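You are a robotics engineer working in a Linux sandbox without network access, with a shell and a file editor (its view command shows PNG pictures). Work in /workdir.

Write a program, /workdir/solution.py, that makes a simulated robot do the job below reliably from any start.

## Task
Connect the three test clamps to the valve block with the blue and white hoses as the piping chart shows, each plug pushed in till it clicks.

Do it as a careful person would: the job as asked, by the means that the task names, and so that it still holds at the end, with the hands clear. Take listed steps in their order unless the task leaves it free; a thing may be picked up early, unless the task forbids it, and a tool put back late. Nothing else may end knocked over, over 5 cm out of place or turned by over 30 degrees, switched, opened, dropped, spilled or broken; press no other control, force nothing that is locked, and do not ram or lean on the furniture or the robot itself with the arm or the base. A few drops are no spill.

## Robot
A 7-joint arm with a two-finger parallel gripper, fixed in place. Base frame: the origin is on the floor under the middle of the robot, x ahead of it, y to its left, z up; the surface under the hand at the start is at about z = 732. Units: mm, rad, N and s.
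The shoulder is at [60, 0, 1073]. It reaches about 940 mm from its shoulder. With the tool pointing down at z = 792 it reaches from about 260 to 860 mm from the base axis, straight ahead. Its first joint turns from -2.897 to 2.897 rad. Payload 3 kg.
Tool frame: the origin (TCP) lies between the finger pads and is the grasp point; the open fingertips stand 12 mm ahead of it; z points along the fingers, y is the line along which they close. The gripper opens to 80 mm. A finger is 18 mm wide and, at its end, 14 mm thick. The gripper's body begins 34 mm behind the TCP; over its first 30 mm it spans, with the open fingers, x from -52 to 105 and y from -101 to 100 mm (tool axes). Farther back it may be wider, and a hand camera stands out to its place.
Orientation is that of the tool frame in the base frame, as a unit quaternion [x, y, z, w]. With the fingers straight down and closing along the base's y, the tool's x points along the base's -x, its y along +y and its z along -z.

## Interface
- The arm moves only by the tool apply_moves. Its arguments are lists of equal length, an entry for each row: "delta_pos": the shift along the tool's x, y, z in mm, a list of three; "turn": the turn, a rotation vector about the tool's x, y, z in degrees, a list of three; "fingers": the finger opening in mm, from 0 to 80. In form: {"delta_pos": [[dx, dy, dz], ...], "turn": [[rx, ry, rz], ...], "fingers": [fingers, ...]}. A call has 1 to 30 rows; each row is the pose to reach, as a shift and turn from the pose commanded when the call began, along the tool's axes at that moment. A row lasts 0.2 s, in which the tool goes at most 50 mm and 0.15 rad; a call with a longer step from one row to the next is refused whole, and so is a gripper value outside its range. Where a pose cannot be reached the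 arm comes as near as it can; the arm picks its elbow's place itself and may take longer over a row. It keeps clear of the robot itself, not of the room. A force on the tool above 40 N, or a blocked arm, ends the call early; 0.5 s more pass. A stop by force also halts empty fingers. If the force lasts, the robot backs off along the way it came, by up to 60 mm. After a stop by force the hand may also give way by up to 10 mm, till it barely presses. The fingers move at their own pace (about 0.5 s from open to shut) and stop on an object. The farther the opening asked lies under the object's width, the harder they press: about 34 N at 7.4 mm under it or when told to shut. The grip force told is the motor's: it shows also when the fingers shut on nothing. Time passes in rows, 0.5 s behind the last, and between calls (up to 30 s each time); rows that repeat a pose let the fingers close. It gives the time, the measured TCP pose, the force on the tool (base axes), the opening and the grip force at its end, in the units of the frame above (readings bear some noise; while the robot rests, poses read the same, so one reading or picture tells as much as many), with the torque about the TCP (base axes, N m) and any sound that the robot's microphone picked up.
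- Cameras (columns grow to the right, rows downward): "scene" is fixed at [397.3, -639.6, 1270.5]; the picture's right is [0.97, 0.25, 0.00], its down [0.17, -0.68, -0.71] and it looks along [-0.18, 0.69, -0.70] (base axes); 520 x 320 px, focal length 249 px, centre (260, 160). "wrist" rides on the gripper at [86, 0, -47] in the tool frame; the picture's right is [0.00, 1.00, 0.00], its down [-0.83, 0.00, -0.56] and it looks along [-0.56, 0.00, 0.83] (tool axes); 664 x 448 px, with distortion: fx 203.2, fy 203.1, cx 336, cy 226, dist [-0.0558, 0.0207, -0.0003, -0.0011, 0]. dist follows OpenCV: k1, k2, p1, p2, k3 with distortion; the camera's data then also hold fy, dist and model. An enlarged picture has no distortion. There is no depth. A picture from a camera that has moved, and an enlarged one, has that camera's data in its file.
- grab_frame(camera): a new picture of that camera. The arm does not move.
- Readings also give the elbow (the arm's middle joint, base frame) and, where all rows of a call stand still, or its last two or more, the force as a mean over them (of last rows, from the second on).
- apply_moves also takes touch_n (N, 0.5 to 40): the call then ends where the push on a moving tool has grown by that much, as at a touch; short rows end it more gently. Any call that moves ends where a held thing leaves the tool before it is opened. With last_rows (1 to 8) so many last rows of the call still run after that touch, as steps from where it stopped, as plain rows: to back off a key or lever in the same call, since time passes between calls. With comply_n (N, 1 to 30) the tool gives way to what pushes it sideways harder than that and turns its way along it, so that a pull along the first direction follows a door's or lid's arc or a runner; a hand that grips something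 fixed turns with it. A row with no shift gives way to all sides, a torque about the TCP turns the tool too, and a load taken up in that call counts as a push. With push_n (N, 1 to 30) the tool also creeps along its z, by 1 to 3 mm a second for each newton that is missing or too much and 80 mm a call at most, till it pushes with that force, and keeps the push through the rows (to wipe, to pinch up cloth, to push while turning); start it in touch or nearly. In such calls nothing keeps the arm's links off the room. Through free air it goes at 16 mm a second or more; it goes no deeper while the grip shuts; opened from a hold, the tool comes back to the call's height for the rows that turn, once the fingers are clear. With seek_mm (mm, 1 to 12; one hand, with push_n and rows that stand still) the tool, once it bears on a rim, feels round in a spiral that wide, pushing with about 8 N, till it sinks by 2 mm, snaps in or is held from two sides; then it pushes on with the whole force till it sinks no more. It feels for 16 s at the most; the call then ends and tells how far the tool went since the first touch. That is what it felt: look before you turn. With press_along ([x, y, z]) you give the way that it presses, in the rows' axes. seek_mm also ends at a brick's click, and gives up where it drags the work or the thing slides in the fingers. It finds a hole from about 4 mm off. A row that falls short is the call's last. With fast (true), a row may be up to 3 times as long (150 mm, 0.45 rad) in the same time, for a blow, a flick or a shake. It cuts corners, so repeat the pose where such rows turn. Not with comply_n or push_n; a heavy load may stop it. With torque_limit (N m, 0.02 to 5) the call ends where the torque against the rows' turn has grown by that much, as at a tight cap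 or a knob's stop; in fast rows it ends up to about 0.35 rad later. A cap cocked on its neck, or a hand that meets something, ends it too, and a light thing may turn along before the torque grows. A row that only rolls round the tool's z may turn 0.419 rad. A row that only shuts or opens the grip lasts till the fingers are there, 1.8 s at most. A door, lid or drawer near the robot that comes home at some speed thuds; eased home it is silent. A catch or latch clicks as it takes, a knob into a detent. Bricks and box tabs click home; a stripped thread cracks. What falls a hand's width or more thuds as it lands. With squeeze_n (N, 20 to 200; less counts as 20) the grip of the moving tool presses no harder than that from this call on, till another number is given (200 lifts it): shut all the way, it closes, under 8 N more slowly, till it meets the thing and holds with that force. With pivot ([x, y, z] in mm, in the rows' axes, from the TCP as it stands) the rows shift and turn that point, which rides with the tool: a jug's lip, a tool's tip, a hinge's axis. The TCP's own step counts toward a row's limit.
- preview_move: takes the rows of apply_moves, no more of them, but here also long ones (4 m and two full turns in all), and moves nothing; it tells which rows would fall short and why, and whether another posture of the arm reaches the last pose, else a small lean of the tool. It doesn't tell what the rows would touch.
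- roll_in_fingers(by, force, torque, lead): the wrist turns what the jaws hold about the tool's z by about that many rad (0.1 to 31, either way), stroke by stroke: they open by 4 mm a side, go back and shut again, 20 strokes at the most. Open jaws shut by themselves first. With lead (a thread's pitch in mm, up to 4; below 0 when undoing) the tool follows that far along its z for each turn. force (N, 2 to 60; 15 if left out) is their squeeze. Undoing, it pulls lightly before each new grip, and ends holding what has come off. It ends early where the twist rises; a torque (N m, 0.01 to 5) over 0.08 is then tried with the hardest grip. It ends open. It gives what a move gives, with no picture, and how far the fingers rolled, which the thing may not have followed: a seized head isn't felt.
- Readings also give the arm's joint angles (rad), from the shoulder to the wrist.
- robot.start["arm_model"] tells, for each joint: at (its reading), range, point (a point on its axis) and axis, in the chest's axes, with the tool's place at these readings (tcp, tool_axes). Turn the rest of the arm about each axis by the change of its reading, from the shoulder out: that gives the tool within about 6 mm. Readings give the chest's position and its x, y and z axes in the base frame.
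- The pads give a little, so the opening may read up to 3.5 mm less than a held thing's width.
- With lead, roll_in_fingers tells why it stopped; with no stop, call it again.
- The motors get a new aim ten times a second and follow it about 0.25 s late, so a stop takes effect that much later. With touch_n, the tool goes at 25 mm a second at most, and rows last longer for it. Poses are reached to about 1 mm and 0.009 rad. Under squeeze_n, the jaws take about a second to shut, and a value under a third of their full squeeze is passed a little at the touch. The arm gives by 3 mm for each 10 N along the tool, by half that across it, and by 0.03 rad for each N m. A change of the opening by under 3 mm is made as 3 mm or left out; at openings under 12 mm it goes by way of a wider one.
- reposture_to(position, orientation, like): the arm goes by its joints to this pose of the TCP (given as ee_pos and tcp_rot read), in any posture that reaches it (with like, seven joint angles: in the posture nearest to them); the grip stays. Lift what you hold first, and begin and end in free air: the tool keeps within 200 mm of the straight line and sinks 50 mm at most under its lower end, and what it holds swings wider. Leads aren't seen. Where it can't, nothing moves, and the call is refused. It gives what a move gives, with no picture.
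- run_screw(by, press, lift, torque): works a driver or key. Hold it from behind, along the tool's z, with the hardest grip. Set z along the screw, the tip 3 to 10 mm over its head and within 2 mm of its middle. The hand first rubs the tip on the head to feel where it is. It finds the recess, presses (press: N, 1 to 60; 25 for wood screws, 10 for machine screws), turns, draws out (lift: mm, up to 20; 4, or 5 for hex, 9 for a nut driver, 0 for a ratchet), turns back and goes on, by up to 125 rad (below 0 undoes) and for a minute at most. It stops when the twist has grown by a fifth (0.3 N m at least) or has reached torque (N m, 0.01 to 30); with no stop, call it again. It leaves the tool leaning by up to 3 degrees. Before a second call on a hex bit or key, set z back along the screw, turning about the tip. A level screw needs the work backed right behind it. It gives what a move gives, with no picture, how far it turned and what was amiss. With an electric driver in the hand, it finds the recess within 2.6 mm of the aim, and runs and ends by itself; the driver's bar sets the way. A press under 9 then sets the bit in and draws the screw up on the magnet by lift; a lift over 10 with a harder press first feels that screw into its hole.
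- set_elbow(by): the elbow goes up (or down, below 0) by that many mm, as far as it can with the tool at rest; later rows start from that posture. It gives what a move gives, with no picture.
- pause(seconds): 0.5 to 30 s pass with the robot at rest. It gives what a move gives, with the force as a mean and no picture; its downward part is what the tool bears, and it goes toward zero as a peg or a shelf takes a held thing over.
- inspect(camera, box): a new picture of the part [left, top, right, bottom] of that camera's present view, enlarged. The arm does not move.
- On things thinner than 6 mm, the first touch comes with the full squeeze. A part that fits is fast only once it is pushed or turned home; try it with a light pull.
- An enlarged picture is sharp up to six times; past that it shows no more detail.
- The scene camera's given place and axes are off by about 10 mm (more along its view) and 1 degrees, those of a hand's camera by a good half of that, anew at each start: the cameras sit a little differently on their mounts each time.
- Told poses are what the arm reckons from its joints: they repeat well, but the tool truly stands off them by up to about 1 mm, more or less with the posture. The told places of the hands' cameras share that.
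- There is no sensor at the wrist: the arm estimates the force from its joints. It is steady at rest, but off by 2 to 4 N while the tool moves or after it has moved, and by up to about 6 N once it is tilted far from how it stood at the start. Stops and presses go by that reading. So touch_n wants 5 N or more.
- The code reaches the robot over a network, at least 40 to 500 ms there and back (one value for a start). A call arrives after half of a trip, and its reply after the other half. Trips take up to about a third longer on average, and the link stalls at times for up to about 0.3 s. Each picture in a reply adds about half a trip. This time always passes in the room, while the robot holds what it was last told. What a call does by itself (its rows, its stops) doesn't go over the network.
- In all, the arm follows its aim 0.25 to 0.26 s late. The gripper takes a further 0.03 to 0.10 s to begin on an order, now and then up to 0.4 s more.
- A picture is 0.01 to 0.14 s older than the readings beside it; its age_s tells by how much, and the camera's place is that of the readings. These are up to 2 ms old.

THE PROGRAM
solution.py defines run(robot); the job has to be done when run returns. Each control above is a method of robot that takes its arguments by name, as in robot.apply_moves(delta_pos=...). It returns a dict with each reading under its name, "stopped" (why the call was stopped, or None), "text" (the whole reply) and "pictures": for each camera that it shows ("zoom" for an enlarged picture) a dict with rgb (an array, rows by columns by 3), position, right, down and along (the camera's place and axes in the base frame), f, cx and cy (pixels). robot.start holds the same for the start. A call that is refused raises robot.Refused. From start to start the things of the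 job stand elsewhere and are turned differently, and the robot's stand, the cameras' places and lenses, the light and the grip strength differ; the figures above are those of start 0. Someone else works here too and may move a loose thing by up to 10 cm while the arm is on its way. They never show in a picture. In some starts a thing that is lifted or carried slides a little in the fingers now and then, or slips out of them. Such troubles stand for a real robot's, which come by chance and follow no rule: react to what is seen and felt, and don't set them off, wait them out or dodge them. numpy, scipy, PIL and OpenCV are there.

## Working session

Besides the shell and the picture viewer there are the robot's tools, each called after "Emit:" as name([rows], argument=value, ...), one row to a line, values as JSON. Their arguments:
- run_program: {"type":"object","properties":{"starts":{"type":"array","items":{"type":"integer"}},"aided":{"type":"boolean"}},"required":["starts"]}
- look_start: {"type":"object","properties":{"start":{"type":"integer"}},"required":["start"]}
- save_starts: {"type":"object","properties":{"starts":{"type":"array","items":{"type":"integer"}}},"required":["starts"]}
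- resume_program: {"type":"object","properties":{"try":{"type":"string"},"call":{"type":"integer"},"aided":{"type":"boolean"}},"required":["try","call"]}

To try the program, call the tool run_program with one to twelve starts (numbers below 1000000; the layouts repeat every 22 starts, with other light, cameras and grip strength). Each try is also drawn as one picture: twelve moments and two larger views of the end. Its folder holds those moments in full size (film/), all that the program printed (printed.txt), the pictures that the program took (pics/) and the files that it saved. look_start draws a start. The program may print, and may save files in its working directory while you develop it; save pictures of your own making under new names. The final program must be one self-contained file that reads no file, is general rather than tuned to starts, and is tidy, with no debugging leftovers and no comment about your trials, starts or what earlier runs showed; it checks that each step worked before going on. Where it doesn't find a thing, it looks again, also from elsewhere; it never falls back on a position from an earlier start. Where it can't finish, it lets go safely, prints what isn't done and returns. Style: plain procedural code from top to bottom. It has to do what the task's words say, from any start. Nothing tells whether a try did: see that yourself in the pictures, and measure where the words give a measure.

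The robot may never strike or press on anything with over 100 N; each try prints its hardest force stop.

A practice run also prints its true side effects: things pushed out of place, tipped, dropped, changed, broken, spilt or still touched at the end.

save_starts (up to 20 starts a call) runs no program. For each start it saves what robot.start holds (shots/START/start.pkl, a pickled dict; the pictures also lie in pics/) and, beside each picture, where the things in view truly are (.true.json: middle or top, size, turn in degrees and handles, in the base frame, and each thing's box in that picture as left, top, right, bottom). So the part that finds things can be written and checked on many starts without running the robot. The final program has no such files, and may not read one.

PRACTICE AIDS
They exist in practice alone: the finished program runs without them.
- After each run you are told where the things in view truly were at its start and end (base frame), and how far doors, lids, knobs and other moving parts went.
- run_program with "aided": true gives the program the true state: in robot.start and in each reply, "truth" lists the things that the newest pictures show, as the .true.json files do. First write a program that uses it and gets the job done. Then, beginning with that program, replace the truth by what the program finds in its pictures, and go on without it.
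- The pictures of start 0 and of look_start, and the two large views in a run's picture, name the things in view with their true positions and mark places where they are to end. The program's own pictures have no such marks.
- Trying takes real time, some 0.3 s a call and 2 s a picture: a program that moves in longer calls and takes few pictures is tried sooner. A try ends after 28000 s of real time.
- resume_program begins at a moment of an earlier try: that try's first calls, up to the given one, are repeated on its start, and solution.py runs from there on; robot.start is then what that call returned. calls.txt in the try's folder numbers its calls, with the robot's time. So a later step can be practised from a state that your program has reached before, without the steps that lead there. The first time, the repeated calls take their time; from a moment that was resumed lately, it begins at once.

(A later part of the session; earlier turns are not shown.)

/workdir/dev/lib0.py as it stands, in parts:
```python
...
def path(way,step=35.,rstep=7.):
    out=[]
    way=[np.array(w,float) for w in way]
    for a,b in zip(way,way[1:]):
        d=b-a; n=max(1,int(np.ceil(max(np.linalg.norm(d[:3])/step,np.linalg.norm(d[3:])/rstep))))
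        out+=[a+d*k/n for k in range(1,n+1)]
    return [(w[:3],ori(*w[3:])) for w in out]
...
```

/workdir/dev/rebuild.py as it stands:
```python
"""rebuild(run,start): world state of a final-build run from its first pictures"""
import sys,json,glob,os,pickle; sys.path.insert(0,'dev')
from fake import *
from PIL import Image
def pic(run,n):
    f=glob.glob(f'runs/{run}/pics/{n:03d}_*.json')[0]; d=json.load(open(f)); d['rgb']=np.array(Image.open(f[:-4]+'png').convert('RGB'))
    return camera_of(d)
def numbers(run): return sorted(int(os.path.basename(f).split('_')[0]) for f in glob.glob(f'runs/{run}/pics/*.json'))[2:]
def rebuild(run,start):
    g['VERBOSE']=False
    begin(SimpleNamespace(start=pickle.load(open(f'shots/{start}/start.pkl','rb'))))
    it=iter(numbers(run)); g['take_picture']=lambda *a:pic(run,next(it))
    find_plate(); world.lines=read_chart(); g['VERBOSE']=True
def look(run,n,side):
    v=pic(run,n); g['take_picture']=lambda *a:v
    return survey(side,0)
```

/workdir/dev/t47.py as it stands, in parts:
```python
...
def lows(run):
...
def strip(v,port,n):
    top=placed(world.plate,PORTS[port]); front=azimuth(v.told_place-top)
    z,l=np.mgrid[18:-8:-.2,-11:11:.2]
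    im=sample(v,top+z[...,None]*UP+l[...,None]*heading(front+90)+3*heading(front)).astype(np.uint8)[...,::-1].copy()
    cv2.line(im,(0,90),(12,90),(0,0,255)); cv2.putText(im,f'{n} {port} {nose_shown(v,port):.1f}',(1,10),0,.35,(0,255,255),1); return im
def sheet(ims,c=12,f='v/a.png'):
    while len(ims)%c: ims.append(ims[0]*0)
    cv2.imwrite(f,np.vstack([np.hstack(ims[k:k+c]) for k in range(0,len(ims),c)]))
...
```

```bash
cd /workdir && cat dev/t47.py; cat dev/mv.py; cat dev/vs.py; sed -n '/^===== 1A Y OUT blue 1A/,/^unplug/p' runs/058_start1320/log.txt | cut -c1-170 | head -50
```

```text
"""strips round each near port in the low views of a dev run"""
import sys; sys.path.insert(0,'dev')
from rebuild import *
def lows(run):
    for f in sorted(glob.glob(f'runs/{run}/v*.pkl')):
        n=int(os.path.basename(f)[1:-4]); v=state(run,n)
        if getattr(world,"plate",None) is None: continue
        p=seen_from(world.plate,v.told_place)
        if abs(p[2]-165)<8 and abs(abs(p[1])-340)<8 and abs(now.pose[4]+18)<2:
            for port in PORTS:
                px=project(v,placed(world.plate,PORTS[port]))
                if PORTS[port][1]*p[1]>0 and 0<px[0]<v.rgb.shape[1] and 0<px[1]<v.rgb.shape[0]: yield n,v,port
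def strip(v,port,n):
    top=placed(world.plate,PORTS[port]); front=azimuth(v.told_place-top)
    z,l=np.mgrid[18:-8:-.2,-11:11:.2]
    im=sample(v,top+z[...,None]*UP+l[...,None]*heading(front+90)+3*heading(front)).astype(np.uint8)[...,::-1].copy()
    cv2.line(im,(0,90),(12,90),(0,0,255)); cv2.putText(im,f'{n} {port} {nose_shown(v,port):.1f}',(1,10),0,.35,(0,255,255),1); return im
def sheet(ims,c=12,f='v/a.png'):
    while len(ims)%c: ims.append(ims[0]*0)
    cv2.imwrite(f,np.vstack([np.hstack(ims[k:k+c]) for k in range(0,len(ims),c)]))
if __name__=='__main__': sheet([strip(v,p,n) for r in sys.argv[1:] for n,v,p in lows(r)])
import sys,pickle,cv2,numpy as np,re
out,cols,sc=sys.argv[1],int(sys.argv[2]),float(sys.argv[3]); ims=[]
for f in sys.argv[4:]:
    im=cv2.imread(f) if f.endswith('png') else pickle.load(open(f,'rb'))[0]['rgb'][...,::-1]
    im=cv2.resize(im,None,fx=sc,fy=sc,interpolation=cv2.INTER_AREA if sc<1 else cv2.INTER_CUBIC)
    cv2.putText(im,re.sub(r'.*start|\.p..','',f),(3,14),0,.5,(0,255,255),1); ims.append(im)
h=max(i.shape[0] for i in ims); w=max(i.shape[1] for i in ims)
M=np.zeros((h*-(-len(ims)//cols),w*cols,3),np.uint8)
for k,i in enumerate(ims): M[k//cols*h:k//cols*h+i.shape[0],k%cols*w:k%cols*w+i.shape[1]]=i
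cv2.imwrite(out,M)
"""vs.py out cols scale run n n n: montage of dev pictures"""
import sys,pickle,cv2,numpy as np
out,cols,sc,run=sys.argv[1],int(sys.argv[2]),float(sys.argv[3]),sys.argv[4]; ims=[]
for n in sys.argv[5:]:
    if not n.isdigit(): run=n; continue
    im=pickle.load(open(f'runs/{run}/v{int(n):03d}.pkl','rb'))[0]['rgb'][...,::-1]; c=np.zeros((448,664,3),np.uint8); c[:im.shape[0],:im.shape[1]]=im[:448,:664]
    c=cv2.resize(c,None,fx=sc,fy=sc,interpolation=cv2.INTER_CUBIC); cv2.putText(c,n,(3,16),0,.6,(0,0,255),2); ims.append(c)
while len(ims)%cols: ims.append(ims[0]*0)
cv2.imwrite(out,np.vstack([np.hstack(ims[k:k+cols]) for k in range(0,len(ims),cols)]))
===== 1A Y OUT blue 1A
way 8 of 24 cost 2.8 step 0.19 margin 1.08 ends [0.21 0.35 0.22 1.41 0.04 1.65 0.42]
send 25 t 130.6 to [ 613.71  251.46 1131.86 -179.87   16.47    0.  ] err [ 0.49  0.34 -0.56] F [-0.5   0.45  2.26] w 29.4 q [0.21 0.35 0.22 1.41 0.04 1.65 0.43]  
picture 13
  plug white [140.56 329.98   8.  ] yaw -39 score 3.0 len 370 True inf
  plug blue [ 15.21 319.44   8.  ] yaw 72 score 2.9 len 395 True 313.3333333333333
  plug white [115.91 296.19   8.  ] yaw -38 score 2.9 len 370 True inf
  plug blue [ 24.45 243.96   8.  ] yaw -10 score 2.7 len 370 True 146.66666666666666
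  plug blue [ 16.57 203.54   8.  ] yaw -10 score 1.8 len 395 True inf
doubts [2.5 3.2 4.7]
way 0 of 12 cost 0.2 step 0.03 margin 1.30 ends [ 0.24  0.26  0.23  1.53 -0.01  1.46  0.47]
send 11 t 136.2 to [ 613.99  273.48 1144.9  -179.87    6.45    0.  ] err [ 0.11  0.62 -0.1 ] F [-1.9   2.48  0.47] w 29.4 q [ 0.24  0.26  0.23  1.53 -0.01  1.46  0.47]  
picture 14
  plug white [140.2  329.94   8.  ] yaw -39 score 3.0 len 370 True inf
  plug white [115.74 296.31   8.  ] yaw -38 score 2.9 len 370 True inf
  plug blue [ 14.2  319.83   8.  ] yaw 74 score 2.9 len 395 True 338.3333333333333
  plug blue [ 24.22 243.92   8.  ] yaw -10 score 2.7 len 365 True 243.33333333333334
  plug blue [ 15.98 202.86   8.  ] yaw -10 score 2.2 len 395 True inf
doubts [2.49 3.2  4.7 ]
yaws [[225.0, 5.7, 4.0], [240.0, 3.9, 6.1], [325.0, 4.6, 6.9], [255.0, 3.5, 8.0], [310.0, 5.2, 8.6], [210.0, 2.7, 8.8], [345.0, 3.5, 9.0], [295.0, 2.4, 12.6]]
way 4 of 180 cost 7.2 step 0.34 margin 0.57 ends [ 0.11  0.51  0.09  2.18  2.03  0.4  -2.56]
unplug 1A 225.0
===== 1A Y OUT blue 1A
way 0 of 24 cost 3.0 step 0.22 margin 1.01 ends [ 0.48  0.35 -0.12  1.41  0.14  1.66  0.36]
send 28 t 210.7 to [ 613.71  251.46 1131.86 -179.87   16.47    0.  ] err [ 0.29 -0.76  0.04] F [-3.    2.21  1.25] w 28.6 q [ 0.45  0.35 -0.07  1.41  0.13  1.66  0.36]  
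picture 18
  plug white [140.31 330.17   8.  ] yaw -39 score 3.0 len 370 True inf
  plug blue [-49.93 305.09   8.  ] yaw 105 score 2.9 len 395 False 51.666666666666664
  plug white [115.91 296.53   8.  ] yaw -38 score 2.9 len 375 True inf
  plug blue [ 24.16 244.38   8.  ] yaw -10 score 2.8 len 370 True 61.666666666666664
  plug blue [ 16.51 203.07   8.  ] yaw -10 score 1.9 len 370 True 46.666666666666664
doubts [0.57 4.7  4.7 ]
  rate [-49.93 305.09   8.  ] 0 room 9.3 clutter 1.16 0
  rate [-49.93 305.09   8.  ] -14 room 1.6 clutter 1.11 0
  rate [-49.93 305.09   8.  ] 14 room -1.4 clutter 1.26 0
  rate [-49.93 305.09   8.  ] -28 room -1.6 clutter 1.08 0
  rate [-49.93 305.09   8.  ] 28 room -11.3 clutter 1.15 0
spot [-80.  380.   16.3] 0.26150954
way 0 of 24 cost 2.1 step 0.17 margin 0.29 ends [ 0.79  0.6  -0.04  2.14  0.05  0.41  1.75]
aside [-41.72 274.16  16.  ] 104.86538640128641 0.0 1.512996244430542 to [-80. 380.  20.] False
send 18 t 218.0 to [ 513.22  273.92  762.04 -255.      0.      0.  ] err [ 0.18 -0.22 -0.04] F [0.2 2.8 0.6] w 38.6 q [ 0.69  0.55 -0.12  2.25  0.19  0.35  1.71]  
send 4 t 219.9 to [ 513.22  273.92  737.04 -255.      0.      0.  ] err [0.38 0.28 1.16] F [-2.5  2.9  2.3] w 38.6 q [ 0.68  0.61 -0.1   2.23  0.21  0.31  1.7 ]  
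send 3 t 221.7 to [ 513.22  273.92  737.04 -255.      0.      0.  ] err [-0.22  0.08  0.86] F [-3.45  2.27  3.07] w 16.8 q [ 0.68  0.61 -0.11  2.23  0.21  0.31  1.7 ]  
send 9 t 229.3 to [474.69 379.66 761.04 120.     0.     0.  ] err [ 0.01 -0.36  0.96] F [-1.5  2.   2.5] w 16.8 q [ 0.82  0.6  -0.07  2.14  0.12  0.41  1.71]  
send 3 t 231.1 to [474.69 379.66 741.04 120.     0.     0.  ] err [0.41 0.04 1.06] F [-1.5  2.9  0.8] w 16.8 q [ 0.82  0.65 -0.07  2.12  0.13  0.38  1.7 ]  
send 3 t 232.8 to [474.69 379.66 741.04 120.     0.     0.  ] err [0.11 0.04 0.96] F [-1.52  2.49  0.74] w 54.6 q [ 0.83  0.65 -0.08  2.12  0.12  0.38  1.71]  
send 26 t 243.8 to [474.69 379.66 986.04 120.     0.     0.  ] err [-0.29 -0.66  1.06] F [-1.9  1.4  1.1] w 54.6 q [ 0.87  0.14 -0.13  2.12  0.02  0.88  1.78]  
way 1 of 24 cost 1.4 step 0.24 margin 0.30 ends [ 0.61  0.26 -0.19  1.53  0.09  1.47  0.4 ]
send 17 t 248.4 to [ 613.99  273.48 1144.9   180.13    6.45    0.  ] err [ 0.31 -0.88  0.4 ] F [-0.5   3.11  1.88] w 54.6 q [ 0.59  0.25 -0.18  1.53  0.09  1.47  0.4 ]  
picture 19
```

```bash
cd /workdir && cat > dev/t58.py <<'EOF'
import sys; sys.path.insert(0,'dev')
from t47 import *
ims=[]
for run in sorted(glob.glob(f'runs/{sys.argv[1]}*')):
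    run=run[5:]; L=list(lows(run)); want=('3B','Z IN') if run[-4:] in sys.argv[2:] else ('2B','X IN')
    for port in want:
        for n,v,p in [x for x in L if x[2]==port][-2:]: ims.append(strip(v,p,run[-2:]))
sheet(ims,12)
EOF
python3 dev/t58.py 058 1322 1333
```

```text
(no output)
```

View /workdir/v/a.png

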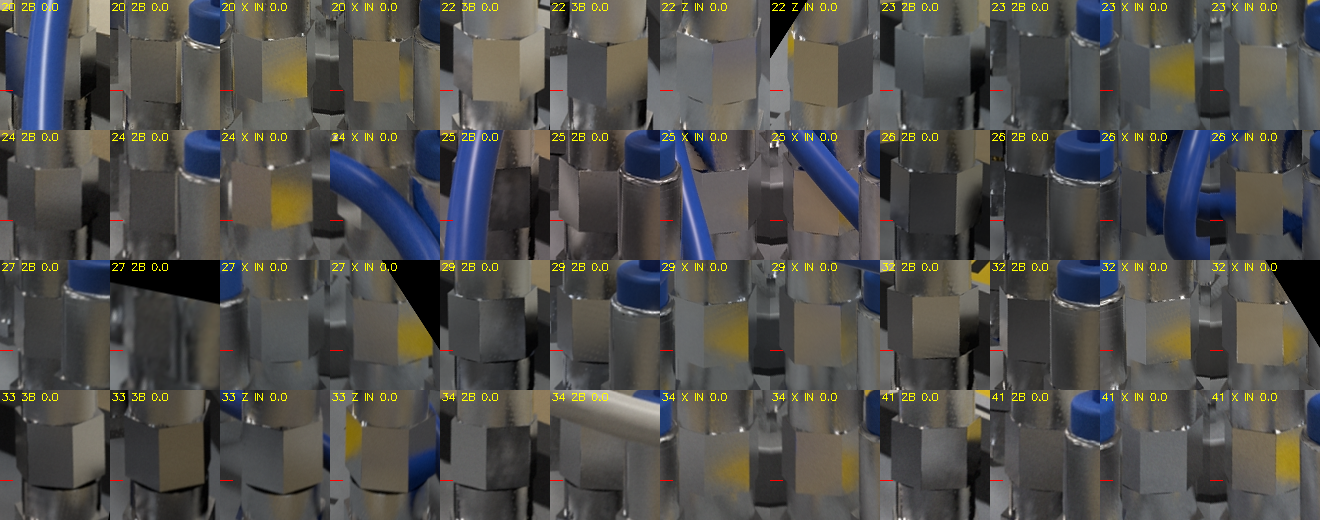

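```bash
cd /workdir && awk '/^picture 23$/,/^picture 34$/' runs/058_start1333/log.txt | grep -v "rate\|^way\|  plug" | sed -E 's/ q \[[^]]*\]//' | cut -c1-190 | head -90; python3 dev/vs.py v/a.png 3 0.65 058_start1333 23 24 25 27 28 29
```

```text
picture 23
doubts [0.31]
send 17 t 265.5 to [ 163.08  727.49  792.39 -194.     47.      0.  ] err [-0.18 -0.39 -0.09] F [-0.6 -2.6 -1.5] w 40.5  
picture 24
close [1.24 1.33 0.  ] -8.0 2.616868
send 2 t 267.3 to [ 140.51  729.54  757.39 -202.87   47.      0.  ] err [-0.11 -0.24  0.41] F [-1.2 -2.6 -0.4] w 40.5  
send 2 t 268.5 to [140.51 729.54 757.39 157.13  47.     0.  ] err [-0.01 -0.84 -1.09] F [-1.3 -2.  -0.8] w 40.5  
send 3 t 270.1 to [140.51 729.54 737.39 157.13  47.     0.  ] err [0.69 1.36 4.91] F [-1.4  0.4  9.1] w 40.6  
picture 25
close [2.02 0.43 0.  ] 11.866666666666674 3.2438834
slide -0.8
send 3 t 271.8 to [140.51 729.54 737.39 157.13  47.     0.  ] err [1.79 2.46 7.61] F [-0.27  0.5  10.2 ] w 13.9 stopped in row 1: the force on the tool passed its limit at 40 N (the readings
took high 7.6 width 13.9
send 3 t 273.7 to [142.3  732.   800.   157.5   45.81  -0.52] err [-1.1 -1.3 -2.6] F [-1.7 -1.9 -2. ] w 13.8  
TROUBLE the plug was taken badly
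send 9 t 278.3 to [142.3  732.   739.39 157.5   45.81  -0.52] err [-0.2  -0.3   7.11] F [-2.1 -1.3 -1.6] w 13.8 stopped in row 9: the force on the tool changed by as much as was asked; the c
send 3 t 279.9 to [142.1  731.7  746.5  157.27  45.64  -0.2 ] err [-1.  -0.5  0. ] F [-2.12 -1.03 -1.63] w 28.8  
send 27 t 290.8 to [158.56 724.74 986.09 157.27  45.64  -0.2 ] err [-0.86 -1.64 -0.19] F [-1.3 -1.3 -1.8] w 28.8  
===== 1B Y IN white 1B
send 17 t 295.1 to [ 158.19  639.48 1133.27  224.82   15.56    0.  ] err [-0.29 -1.28 -0.47] F [-0.13 -0.79  0.1 ] w 28.8  
picture 26
doubts [0.05 3.2  3.2 ]
send 19 t 301.4 to [165.38 729.95 792.39 179.    47.     0.  ] err [-0.88 -0.75  0.21] F [-0.8 -2.5 -0.5] w 39.8  
picture 27
close [-0.16  1.18  0.  ] -1.0 3.20922
send 2 t 303.2 to [144.89 730.93 757.39 178.43  47.     0.  ] err [-0.59 -0.13  0.21] F [-0.6 -0.7 -1.2] w 39.8  
send 2 t 304.4 to [144.89 730.93 757.39 178.43  47.     0.  ] err [-0.89 -0.93 -0.09] F [-1.1 -0.3 -0.8] w 39.8  
send 3 t 306.3 to [144.89 730.93 737.39 178.43  47.     0.  ] err [-0.29  0.07  6.61] F [-1.2 -2.7  2.3] w 40.0 stopped in row 3: the force on the tool changed by as much as was asked; the c
picture 28
close [0.6  0.96 0.  ] -1.4333333333333371 3.2276616
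slide -0.4
send 3 t 308.5 to [144.6  731.   744.   178.65  46.77   0.34] err [0.5 0.1 1.8] F [-0.66 -2.73  4.54] w 12.3  
took high 8.4 width 12.3
send 3 t 309.7 to [144.6  731.   799.   178.65  46.77   0.34] err [  0.2  -1.2 -20.6] F [-1.  -1.7 -1.5] w 0.0 stopped in row 3: the held thing left the tool; the commanded pose is now the m
TROUBLE the plug slipped out
send 3 t 312.6 to [144.8  729.8  778.4  178.54  46.77   0.38] err [0.1 0.  0.1] F [-0.94 -1.43 -1.18] w 28.9  
send 24 t 322.2 to [163.01 729.45 986.09 178.54  46.77   0.38] err [0.19 0.35 0.51] F [-0.4 -2.  -1.7] w 28.9  
===== 1B Y IN white 1B
send 16 t 326.3 to [ 158.19  639.48 1133.27  224.82   15.56    0.  ] err [0.51 0.22 0.33] F [-0.04 -1.26  0.17] w 28.9  
picture 29
doubts [0.16 3.2 ]
no way miss 0.08575938949834118 []
spot [-10.  320.   16.3] 0.12108988
aside [119.33 300.38  13.  ] 123.17558183694757 -0.0 3.524291384220123 to [-10. 320.  17.] False
send 18 t 332.7 to [159.87 725.3  759.09 168.     0.     0.  ] err [-0.17  0.4  -0.59] F [-0.7 -0.9  0.3] w 39.0  
send 4 t 334.6 to [159.87 725.3  734.09 168.     0.     0.  ] err [0.13 0.7  9.51] F [ 0.3 -1.   3.7] w 39.1 stopped in row 4: the force on the tool changed by as much as was asked; the comm
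send 1 t 335.6 to [160.   726.   745.1  167.95  -0.04   0.34] err [-0.1 -0.4 -1. ] F [0.  0.  2.2] w 39.0  
send 3 t 337.2 to [160.   726.   745.1  167.95  -0.04   0.34] err [-0.1 -0.6 -0.9] F [ 0.06 -0.38  1.33] w 0.0  
TROUBLE the fingers did not close on a hose
send 3 t 340.1 to [160.   726.   745.1  167.95  -0.04   0.34] err [-0.1 -0.6 -0.9] F [ 0.13 -0.24  1.09] w 28.9  
send 26 t 350.8 to [160.01 726.1  986.09 167.95  -0.04   0.34] err [-0.41 -2.1  -0.39] F [ 0.1 -2.3  1.3] w 28.9  
===== 1B Y IN white 1B
send 17 t 355.1 to [ 158.19  639.48 1133.27  224.82   15.56    0.  ] err [-0.29 -2.58 -1.07] F [-0.61 -0.57  0.75] w 28.9  
resync 2.5 0.5
picture 30
doubts [0.05 3.2  3.2 ]
no way miss 0.07028268971659402 []
spot [ -0.  320.   16.3] 0.10517965
aside [105.83 324.77  16.  ] 120.175581836948 0.0 5.08092485666275 to [ -0. 320.  20.] False
send 18 t 362.0 to [ 133.11  733.08  762.09 -195.      0.      0.  ] err [-0.11 -0.98 -0.19] F [-0.6 -1.3  0.3] w 39.0  
send 4 t 364.0 to [ 133.11  733.08  737.09 -195.      0.      0.  ] err [ 0.19 -0.28  6.51] F [ 0.  -0.8  3.1] w 39.0 stopped in row 4: the force on the tool changed by as much as was asked;
send 1 t 365.0 to [133.3  732.8  745.1  165.07  -0.01   0.11] err [ 0.  -0.2 -1.1] F [-0.1 -0.7  2.4] w 38.9  
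send 3 t 366.8 to [133.3  732.8  745.1  165.07  -0.01   0.11] err [-0.4  0.4  5.4] F [-1.38 -3.98  9.68] w 0.0  
TROUBLE the fingers did not close on a hose
send 3 t 370.3 to [133.3  732.8  745.1  165.07  -0.01   0.11] err [-0.3  0.1  4.9] F [-0.79 -1.36  0.32] w 28.9  
send 26 t 380.9 to [133.34 732.69 986.09 165.07  -0.01   0.11] err [-0.44 -1.59 -0.79] F [-0.4 -1.1  0.8] w 28.9  
===== 1B Y IN white 1B
send 17 t 385.2 to [ 158.19  639.48 1133.27  224.82   15.56    0.  ] err [ 0.41 -0.68 -0.77] F [-0.1  -1.12 -0.65] w 28.9  
picture 31
doubts [0.11 3.2  3.2 ]
spot [ -0.  320.   16.3] 0.10517965
aside [110.59 328.26  16.  ] 111.17558183694817 0.43968626862970783 5.3061163306236265 to [ -0. 320.  20.] False
send 18 t 392.3 to [134.02 738.91 762.09 156.     0.44   0.  ] err [-0.62 -0.91 -0.89] F [-0.7 -1.5  1.3] w 39.0  
send 4 t 394.4 to [134.02 738.91 737.09 156.     0.44   0.  ] err [-0.12 -0.01  4.81] F [-1.6 -1.7  2.7] w 39.1 stopped in row 4: the force on the tool changed by as much as was asked; the c
send 1 t 395.4 to [133.9  738.9  743.4  155.99   0.31   0.18] err [ 0.  -0.3 -1.2] F [-1.2 -1.2  2. ] w 39.0  
send 3 t 396.7 to [133.9  738.9  743.4  155.99   0.31   0.18] err [0.2 2.1 5.6] F [-1.28 -3.32  8.98] w 0.0 stopped in row 1: the force on the tool passed its limit at 40 N (the readings are
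TROUBLE the fingers did not close on a hose
send 3 t 399.6 to [134.1  741.   749.   155.99   0.63  -0.22] err [-0.2  0.2 -0.3] F [-0.71 -0.78  2.48] w 28.9  
send 26 t 410.1 to [134.31 740.8  986.09 155.99   0.63  -0.22] err [-0.31 -0.3  -0.29] F [-1.1 -0.8  0.9] w 28.9  
===== 1B Y IN white 1B
send 17 t 414.4 to [ 158.19  639.48 1133.27  224.82   15.56    0.  ] err [-1.29  0.22 -0.27] F [-0.16 -1.11 -1.25] w 28.9  
picture 32
doubts [0.03 3.2  3.2 ]
spot [ 10.  320.   16.3] 0.09089973
aside [120.77 302.12  13.  ] 114.17558183694788 0.0 6.543683934211731 to [ 10. 320.  17.] False
send 18 t 420.9 to [159.68 727.55 759.09 159.     0.     0.  ] err [0.02 0.35 0.31] F [-1.6 -0.6 -0.4] w 39.0  
send 4 t 422.8 to [159.68 727.55 734.09 159.     0.     0.  ] err [-0.18  0.75  9.81] F [-1.1 -1.1  2.4] w 39.0 stopped in row 4: the force on the tool changed by as much as was asked; the c
send 1 t 423.8 to [159.5  728.3  745.4  159.13   0.09   0.13] err [ 0.1 -0.8 -1.1] F [-1.8 -1.3  1.6] w 39.0  
send 3 t 425.4 to [159.5  728.3  745.4  159.13   0.09   0.13] err [ 0.  -1.  -0.8] F [-1.62 -1.43  1.18] w 0.0  
TROUBLE the fingers did not close on a hose
```

View /workdir/v/a.png

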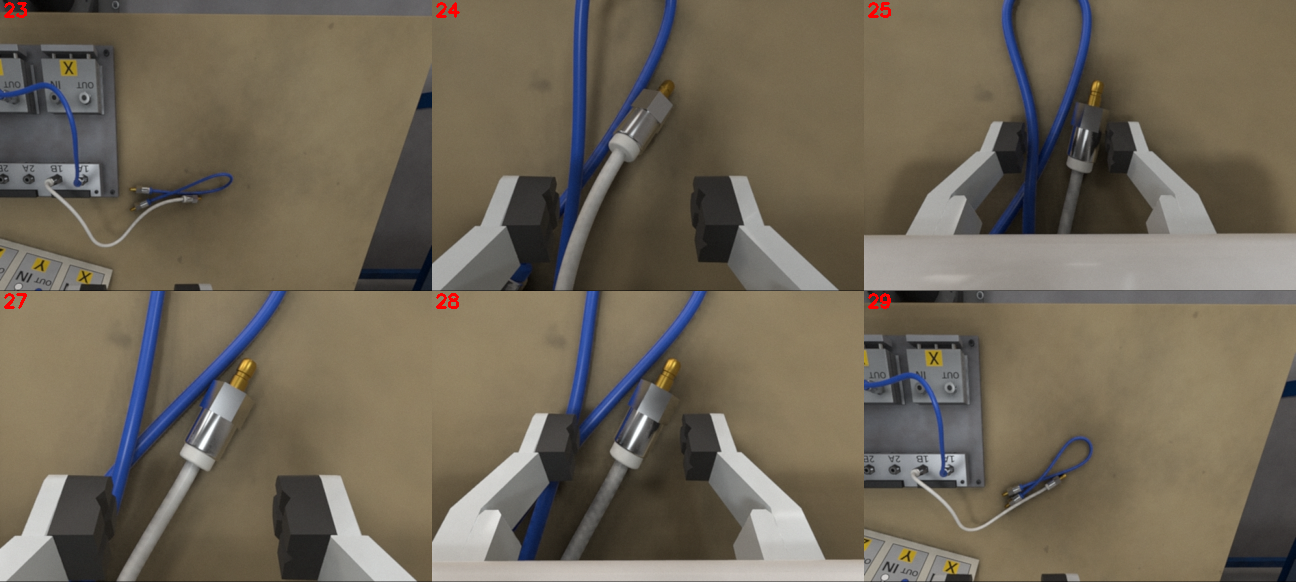

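```bash
cd /workdir && f(){ awk "/^picture $2\$/,/^(TROUBLE|picture $3\$)/" runs/058_start$1/log.txt | grep -v "rate\|^way\|  plug" | sed -E 's/ q \[[^]]*\]//' | cut -c1-170; echo; }; f 1325 44 46; f 1326 65 66; f 1327 74 75;  awk '/^picture 56$/,/^picture 58$/' runs/058_start1326/log.txt | grep -v "rate\|  plug" | cut -c1-250 | tail -16
```

```text
picture 44
held 38.8 0.0 -10.7 (-8.7) lean -1.4 clear 0.72 width 14.6
send 9 t 478.4 to [ 334.69  185.34  829.64 -115.05  -43.      0.  ] err [0.41 0.66 0.56] F [0.53 0.81 2.88] w 14.6  
send 2 t 479.5 to [ 334.69  185.34  829.64 -115.05  -43.      0.  ] err [-0.29  0.26  0.86] F [1.  0.9 3. ] w 14.6  
send 4 t 481.1 to [ 334.69  185.34  815.64 -115.05  -43.      0.  ] err [0.21 1.16 5.16] F [-0.9  1.1  4.8] w 14.6 stopped in row 4: the force on the tool changed by as m
depth 2.9
send 6 t 483.0 to [ 334.9   186.5   808.14 -115.05  -43.      0.  ] err [0.5  0.   6.16] F [-2.15  3.54 22.87] w 14.6  
depth 9.3 [-3.  3. 20.] rock 0 torque -0.24360486115286356
send 3 t 484.3 to [ 334.    187.25  806.09 -115.05  -43.      0.  ] err [ 1.   -0.55  6.71] F [ 0.82  2.68 28.24] w 14.6  
depth 10.7 [-0.  2. 25.] rock 0 torque -0.3190401337814279
send 3 t 485.6 to [ 333.95  187.76  806.19 -115.05  -43.      0.  ] err [ 1.05 -1.06  6.51] F [-0.38  1.63 26.23] w 14.6  
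send 2 t 486.7 to [ 335.1   190.24  806.76 -115.05  -39.      0.  ] err [ 0.2  -2.84  5.94] F [-3.2 -3.6 23.8] w 14.6  
send 4 t 488.2 to [ 333.09  185.94  805.63 -115.05  -46.      0.  ] err [ 0.91 -0.44  5.67] F [-1.7  2.8 23.2] w 14.6  
send 4 t 489.7 to [ 333.95  187.76  806.19 -115.05  -43.      0.  ] err [ 0.65 -1.26  3.51] F [ 1.13  0.85 13.66] w 14.6  
depth 13.9 [ 0. -0. 11.] rock 4 torque -0.37813192217894465
send 1 t 490.6 to [ 334.6   186.5   809.7  -115.05  -43.      0.  ] err [ 0.1 -0.1  0. ] F [-0.9  4.1  2.4] w 14.6  
send 8 t 493.9 to [ 334.6   186.5   870.84 -115.05  -43.      0.  ] err [ 0.   -1.6  -0.24] F [-3.4 -1.4 -4.2] w 14.6  
picture 45
held 37.2 -0.2 -8.3 (-9.5) lean -2.9 clear 0.71 width 14.6
send 10 t 495.7 to [ 334.68  185.78  828.18 -115.05  -42.14    0.  ] err [-18.98 -40.48  42.42] F [-0.6 -0.8  0.5] w 14.6  
TROUBLE the plug was held up or lost over port X IN

picture 65
held 37.9 -0.2 -14.6 (-8.6) lean 2.1 clear 0.78 width 14.0
send 11 t 838.1 to [520.58 115.5  818.12 255.   -43.15   0.  ] err [ -6.88 -33.4    8.78] F [-16.2  -35.66  13.01] w 14.0 stopped in row 11: the force on the tool passed 
TROUBLE the plug was held up or lost over port 1B

picture 74
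held 41.7 0.1 -5.6 (-9.4) lean -4.3 clear 0.77 width 14.3
send 11 t 1030.2 to [225.91 391.42 832.85 299.87 -40.7    0.  ] err [ 14.39 -25.22   7.85] F [ 13.12 -32.55  18.55] w 14.3 stopped in row 11: the force on the tool passed
TROUBLE the plug was held up or lost over port Y OUT

way 38 of 40 cost 2.2 step 0.21 margin 0.12 ends [ 0.71 -0.2  -0.7   2.72  1.74  0.97 -2.58]
send 25 t 750.5 to [ 487.01  139.85  986.24 -115.    -73.      0.  ] err [ 0.09 -1.75 -0.84] F [0.1 0.4 0.9] w 29.4 q [ 0.66 -0.19 -0.66  2.73  1.75  0.99 -2.59]  
===== X IN 2B white X IN
way 8 of 24 cost 3.4 step 0.33 margin 0.31 ends [0.33 0.31 0.21 1.48 0.13 1.68 0.54]
heard pop
send 21 t 752.5 to [ 548.34  319.38 1125.77 -180.     22.      0.  ] err [ -50.94 -143.78 -117.37] F [-1.9  2.3  0.1] w 29.4 q [ 0.77 -0.28 -0.49  2.65  1.48  0.54 -2.14] stopped in row 7: the force on the tool passed its limit at 48 N (the readings 
TROUBLE the hand was held up on its way
heard thud
send 3 t 755.0 to [ 497.4   175.6  1008.4  -115.45  -53.3     0.11] err [ 1.  -0.3 -0.4] F [-1.24  0.52 -0.37] w 29.4 q [ 0.77 -0.27 -0.48  2.65  1.46  0.53 -2.12]  
send 4 t 756.9 to [ 488.91  157.63 1023.57 -115.45  -53.3     0.11] err [ 0.79 -0.23 -0.67] F [-1.3  2.6 -0.7] w 29.4 q [ 0.72 -0.36 -0.48  2.69  1.34  0.53 -2.04]  
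way 8 of 24 cost 2.4 step 0.20 margin 0.34 ends [0.16 0.04 0.1  2.04 0.09 1.43 0.23]
send 21 t 761.9 to [ 518.33  139.38 1045.77 -180.     22.      0.  ] err [ 1.27 -0.28 -0.67] F [ 0.48  0.93 -0.82] w 29.4 q [0.17 0.05 0.09 2.03 0.09 1.44 0.23]  
picture 57
way 0 of 12 cost 0.2 step 0.04 margin 0.81 ends [ 0.09 -0.12  0.01  2.23  0.04  1.42  0.09]
send 11 t 765.2 to [ 478.32   49.39 1045.77 -180.     22.      0.  ] err [ 1.28 -0.29 -0.07] F [ 0.64  1.57 -1.08] w 29.4 q [ 0.09 -0.11  0.01  2.22  0.03  1.42  0.09]  
picture 58
```

```bash
cd /workdir && grep -B2 -A2 "way [0-9]* of 40 " runs/058*/log.txt | sed 's/runs.058_start//; s/.log.txt//' | cut -c1-200; grep -h "^no way" runs/058*/log.txt | wc -l; python3 dev/vs.py v/a.png 3 0.65 058_start1326 54 55 56 57 58 59
```

```text
1324-send 1 t 313.7 to [ 334.8   182.9   810.   -110.01  -43.      0.  ] err [0.1 0.  0. ] F [3.1 3.2 1.3] w 14.6 q [ 0.65  0.07 -0.18  2.88  2.23  0.63 -2.92]  
1324-send 3 t 315.3 to [ 334.8   182.9   810.   -110.01  -43.      0.  ] err [-0.8 -0.8 -0.4] F [1.38 1.62 2.23] w 28.6 q [ 0.65  0.07 -0.18  2.89  2.23  0.63 -2.92]  
1324:way 37 of 40 cost 5.3 step 0.12 margin 0.05 ends [ 0.61 -0.33 -0.26  2.8   1.69  0.64 -2.35]
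1324-send 25 t 325.5 to [ 432.57  205.76  985.43 -110.01  -58.      0.  ] err [-0.27 -0.56 -0.53] F [1.6 0.6 0.6] w 28.6 q [ 0.58 -0.33 -0.23  2.8   1.7   0.64 -2.35]  
1324-===== X OUT 2A blue X OUT
--
1325-send 1 t 351.6 to [ 335.1   232.3   808.5  -109.96  -45.42    0.  ] err [0.2 0.2 0.1] F [-3.2  2.3  1. ] w 14.6 q [ 0.37  0.13  0.22  2.81  2.36  0.62 -2.96]  
1325-send 3 t 353.6 to [ 335.1   232.3   808.5  -109.96  -45.42    0.  ] err [0.3 0.3 0.2] F [-0.69  0.38  0.64] w 29.4 q [ 0.37  0.13  0.22  2.81  2.36  0.62 -2.96]  
1325:way 37 of 40 cost 2.7 step 0.19 margin 0.10 ends [ 0.34 -0.26  0.16  2.74  1.95  0.69 -2.41]
1325-send 25 t 363.9 to [ 426.45  265.53  985.84 -109.96  -60.42    0.  ] err [ 1.25 -0.13 -0.44] F [-1.6 -1.7 -0.8] w 28.5 q [ 0.34 -0.25  0.16  2.74  1.94  0.7  -2.41]  
1325-===== X OUT 2A blue X OUT
--
1325-send 10 t 495.7 to [ 334.68  185.78  828.18 -115.05  -42.14    0.  ] err [-18.98 -40.48  42.42] F [-0.6 -0.8  0.5] w 14.6 q [ 1.07 -0.38 -0.69  3.03  2.1   0.3  -2.82]  
1325-TROUBLE the plug was held up or lost over port X IN
1325:way 16 of 40 cost 4.9 step 0.17 margin 0.01 ends [ 1.24 -0.23 -0.75  2.76  1.74  0.29 -2.34]
1325-send 15 t 503.0 to [ 424.71  195.47  920.84 -115.34  -42.47    0.  ] err [ 0.19  0.13 -0.84] F [-0.7 -0.9 -1.7] w 14.6 q [ 1.2  -0.22 -0.72  2.76  1.73  0.3  -2.33]  
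1325-spot [ 90.  400.   16.3] 0.7242482
--
1325-send 1 t 573.3 to [ 334.9   186.5   809.7  -114.96  -43.      0.  ] err [ 0.2 -0.1  0. ] F [-1.5  3.8  5.1] w 14.3 q [ 0.22  0.08  0.27  2.88  2.35  0.6  -2.97]  
1325-send 3 t 575.3 to [ 334.9   186.5   809.7  -114.96  -43.      0.  ] err [0.2 0.2 0.3] F [-0.58  0.72  1.7 ] w 29.4 q [ 0.22  0.08  0.27  2.88  2.35  0.59 -2.97]  
1325:way 36 of 40 cost 5.6 step 0.18 margin 0.03 ends [ 0.27 -0.36  0.24  2.78  1.5   0.49 -1.93]
1325-send 25 t 585.4 to [ 429.71  211.82  985.84 -114.96  -43.      0.  ] err [-0.11 -0.72 -0.34] F [-1.  -1.5 -1.3] w 29.4 q [ 0.25 -0.36  0.25  2.78  1.5   0.5  -1.94]  
1325-===== X IN 2B white X IN
--
1326-send 1 t 601.5 to [ 384.9  183.4  809.3 -115.   -47.     0. ] err [ 0.1 -0.2  0. ] F [1.5 4.1 5.8] w 14.3 q [ 0.16  0.16  0.21  2.78  2.23  0.65 -2.95]  
1326-send 3 t 603.4 to [ 384.9  183.4  809.3 -115.   -47.     0. ] err [ 0.1 -0.1  0. ] F [-0.56  0.62 -0.69] w 29.4 q [ 0.17  0.16  0.21  2.78  2.23  0.65 -2.95]  
1326:way 37 of 40 cost 1.7 step 0.18 margin 0.15 ends [ 0.12 -0.2   0.16  2.69  1.84  0.79 -2.41]
1326-send 25 t 613.8 to [ 481.8   199.73  986.24 -115.    -62.      0.  ] err [-0.4  -0.53 -0.64] F [-0.7  0.5 -0.1] w 29.4 q [ 0.12 -0.2   0.15  2.69  1.84  0.8  -2.41]  
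1326-===== X OUT 2A blue X OUT
--
1326-send 1 t 738.3 to [ 384.8  134.3  808.8 -115.   -43.     0. ] err [0.  0.1 0. ] F [-0.5  3.5  4.4] w 14.3 q [ 0.8   0.14 -0.52  2.82  2.07  0.69 -2.84]  
1326-send 3 t 740.2 to [ 384.8  134.3  808.8 -115.   -43.     0. ] err [ 0.3 -0.8  1. ] F [ 0.66 -0.1   2.48] w 29.0 q [ 0.8   0.13 -0.52  2.82  2.07  0.68 -2.84]  
1326:way 38 of 40 cost 2.2 step 0.21 margin 0.12 ends [ 0.71 -0.2  -0.7   2.72  1.74  0.97 -2.58]
1326-send 25 t 750.5 to [ 487.01  139.85  986.24 -115.    -73.      0.  ] err [ 0.09 -1.75 -0.84] F [0.1 0.4 0.9] w 29.4 q [ 0.66 -0.19 -0.66  2.73  1.75  0.99 -2.59]  
1326-===== X IN 2B white X IN
--
1327-send 1 t 1515.1 to [ 337.6   273.1   810.4  -105.13  -39.15    0.  ] err [ 0.  -0.1  0.1] F [-0.7 -2.5  2.4] w 14.3 q [ 0.79  0.17 -0.04  2.7   2.31  0.47 -2.81]  
1327-send 3 t 1516.4 to [ 337.6   273.1   810.4  -105.13  -39.15    0.  ] err [-0.2  0.9  0.1] F [-1.15 -0.43  1.43] w 29.4 q [ 0.79  0.17 -0.04  2.7   2.31  0.47 -2.81]  
1327:way 38 of 40 cost 0.6 step 0.18 margin 0.23 ends [ 0.69 -0.14 -0.14  2.67  2.07  0.81 -2.59]
1327-send 25 t 1526.5 to [ 426.38  317.27  985.81 -105.13  -69.15    0.  ] err [-0.18  0.03 -0.11] F [-4.2 -0.3  0.3] w 29.4 q [ 0.67 -0.14 -0.12  2.67  2.07  0.81 -2.58]  
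1327-===== Z IN 3B white Z IN
--
1329-send 1 t 384.0 to [ 334.5   283.6   807.2  -109.79  -40.7     0.  ] err [ 0.1 -0.1  0. ] F [2.8 0.4 4.7] w 14.5 q [ 0.82  0.19 -0.05  2.69  2.49  0.48 -2.89]  
1329-send 3 t 386.0 to [ 334.5   283.6   807.2  -109.79  -40.7     0.  ] err [0.1 0.  0.2] F [ 2.07 -1.26  0.91] w 28.3 q [ 0.82  0.19 -0.04  2.68  2.49  0.48 -2.89]  
1329:way 38 of 40 cost 0.5 step 0.09 margin 0.24 ends [ 0.74 -0.15 -0.13  2.68  2.26  0.77 -2.67]
1329-send 25 t 396.3 to [ 418.48  330.48  986.36 -109.79  -70.7     0.  ] err [-0.28  0.32 -0.46] F [ 0.3 -1.8  2.3] w 28.6 q [ 0.72 -0.15 -0.11  2.68  2.28  0.76 -2.68]  
1329-===== X OUT 2A blue X OUT
--
1329-send 1 t 523.8 to [ 334.5   235.9   810.5  -114.79  -43.      0.  ] err [0.  0.  0.1] F [ 0.1 -2.4  1.5] w 14.3 q [ 1.02  0.12 -0.35  2.81  2.5   0.59 -2.9 ]  
1329-send 3 t 525.1 to [ 334.5   235.9   810.5  -114.79  -43.      0.  ] err [ 0.  -0.1  0.5] F [ 0.33 -2.54  2.65] w 29.4 q [ 1.02  0.12 -0.35  2.81  2.48  0.58 -2.89]  
1329:way 37 of 40 cost 2.0 step 0.20 margin 0.13 ends [ 1.02 -0.28 -0.42  2.71  2.07  0.43 -2.51]
1329-send 25 t 535.3 to [ 422.41  273.34  986.36 -114.79  -58.      0.  ] err [ 0.19 -0.84  0.84] F [ 0.2 -3.2 -0.1] w 29.4 q [ 1.03 -0.28 -0.43  2.71  2.06  0.42 -2.5 ]  
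1329-===== X IN 2B white X IN
--
1332-send 1 t 554.3 to [ 384.6   186.5   809.2  -114.93  -43.      0.  ] err [0. 0. 0.] F [0.3 1.1 4.6] w 14.6 q [ 0.95  0.17 -0.5   2.77  2.22  0.66 -2.81]  
1332-send 3 t 555.7 to [ 384.6   186.5   809.2  -114.93  -43.      0.  ] err [0.  0.  0.2] F [1.71 1.49 1.55] w 29.4 q [ 0.95  0.17 -0.5   2.77  2.22  0.65 -2.81]  
1332:way 38 of 40 cost 1.2 step 0.10 margin 0.17 ends [ 0.86 -0.18 -0.65  2.71  1.95  0.89 -2.63]
1332-send 25 t 565.9 to [ 481.89  205.73  985.99 -114.93  -73.      0.  ] err [-0.29 -0.73 -0.39] F [ 1.6  1.6 -2.6] w 29.4 q [ 0.81 -0.17 -0.6   2.71  1.95  0.9  -2.63]  
1332-===== X IN 2B white X IN
--
1333-send 1 t 1634.7 to [ 337.5   270.6   808.8  -105.18  -42.85    0.  ] err [0.2 0.2 0. ] F [-3.8 -1.7  0.3] w 14.2 q [ 0.41  0.18  0.29  2.71  2.36  0.52 -2.94]  
1333-send 3 t 1636.3 to [ 337.5   270.6   808.8  -105.18  -42.85    0.  ] err [1.  0.6 0.2] F [-2.22 -1.69  0.16] w 29.2 q [ 0.4   0.18  0.29  2.71  2.35  0.52 -2.94]  
1333:way 38 of 40 cost 0.6 step 0.19 margin 0.20 ends [ 0.3  -0.14  0.2   2.7   2.1   0.94 -2.61]
1333-send 25 t 1646.6 to [ 426.06  312.01  986.09 -105.18  -72.85    0.  ] err [ 0.74 -0.41  0.71] F [-1.5 -0.9 -1.3] w 29.2 q [ 0.31 -0.14  0.19  2.7   2.1   0.94 -2.62]  
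1333-===== Z IN 3B white Z IN
--
1334-send 1 t 588.7 to [ 383.5   184.8   806.3  -115.01  -39.99    0.  ] err [ 0.  -0.1  0. ] F [0.  1.  7.6] w 14.5 q [ 0.89  0.17 -0.42  2.76  2.21  0.59 -2.8 ]  
1334-send 3 t 590.6 to [ 383.5   184.8   806.3  -115.01  -39.99    0.  ] err [0.  0.  0.1] F [0.49 1.26 3.84] w 28.5 q [ 0.89  0.17 -0.42  2.76  2.21  0.59 -2.8 ]  
1334:way 38 of 40 cost 0.9 step 0.20 margin 0.18 ends [ 0.8  -0.18 -0.57  2.7   1.93  0.83 -2.59]
1334-send 25 t 601.0 to [ 481.62  205.6   985.67 -115.01  -69.99    0.  ] err [ 0.38 -0.7   0.03] F [-1.5 -0.7  4.1] w 28.5 q [ 0.76 -0.18 -0.52  2.7   1.93  0.84 -2.59]  
1334-===== X IN 2B white X IN
158
```

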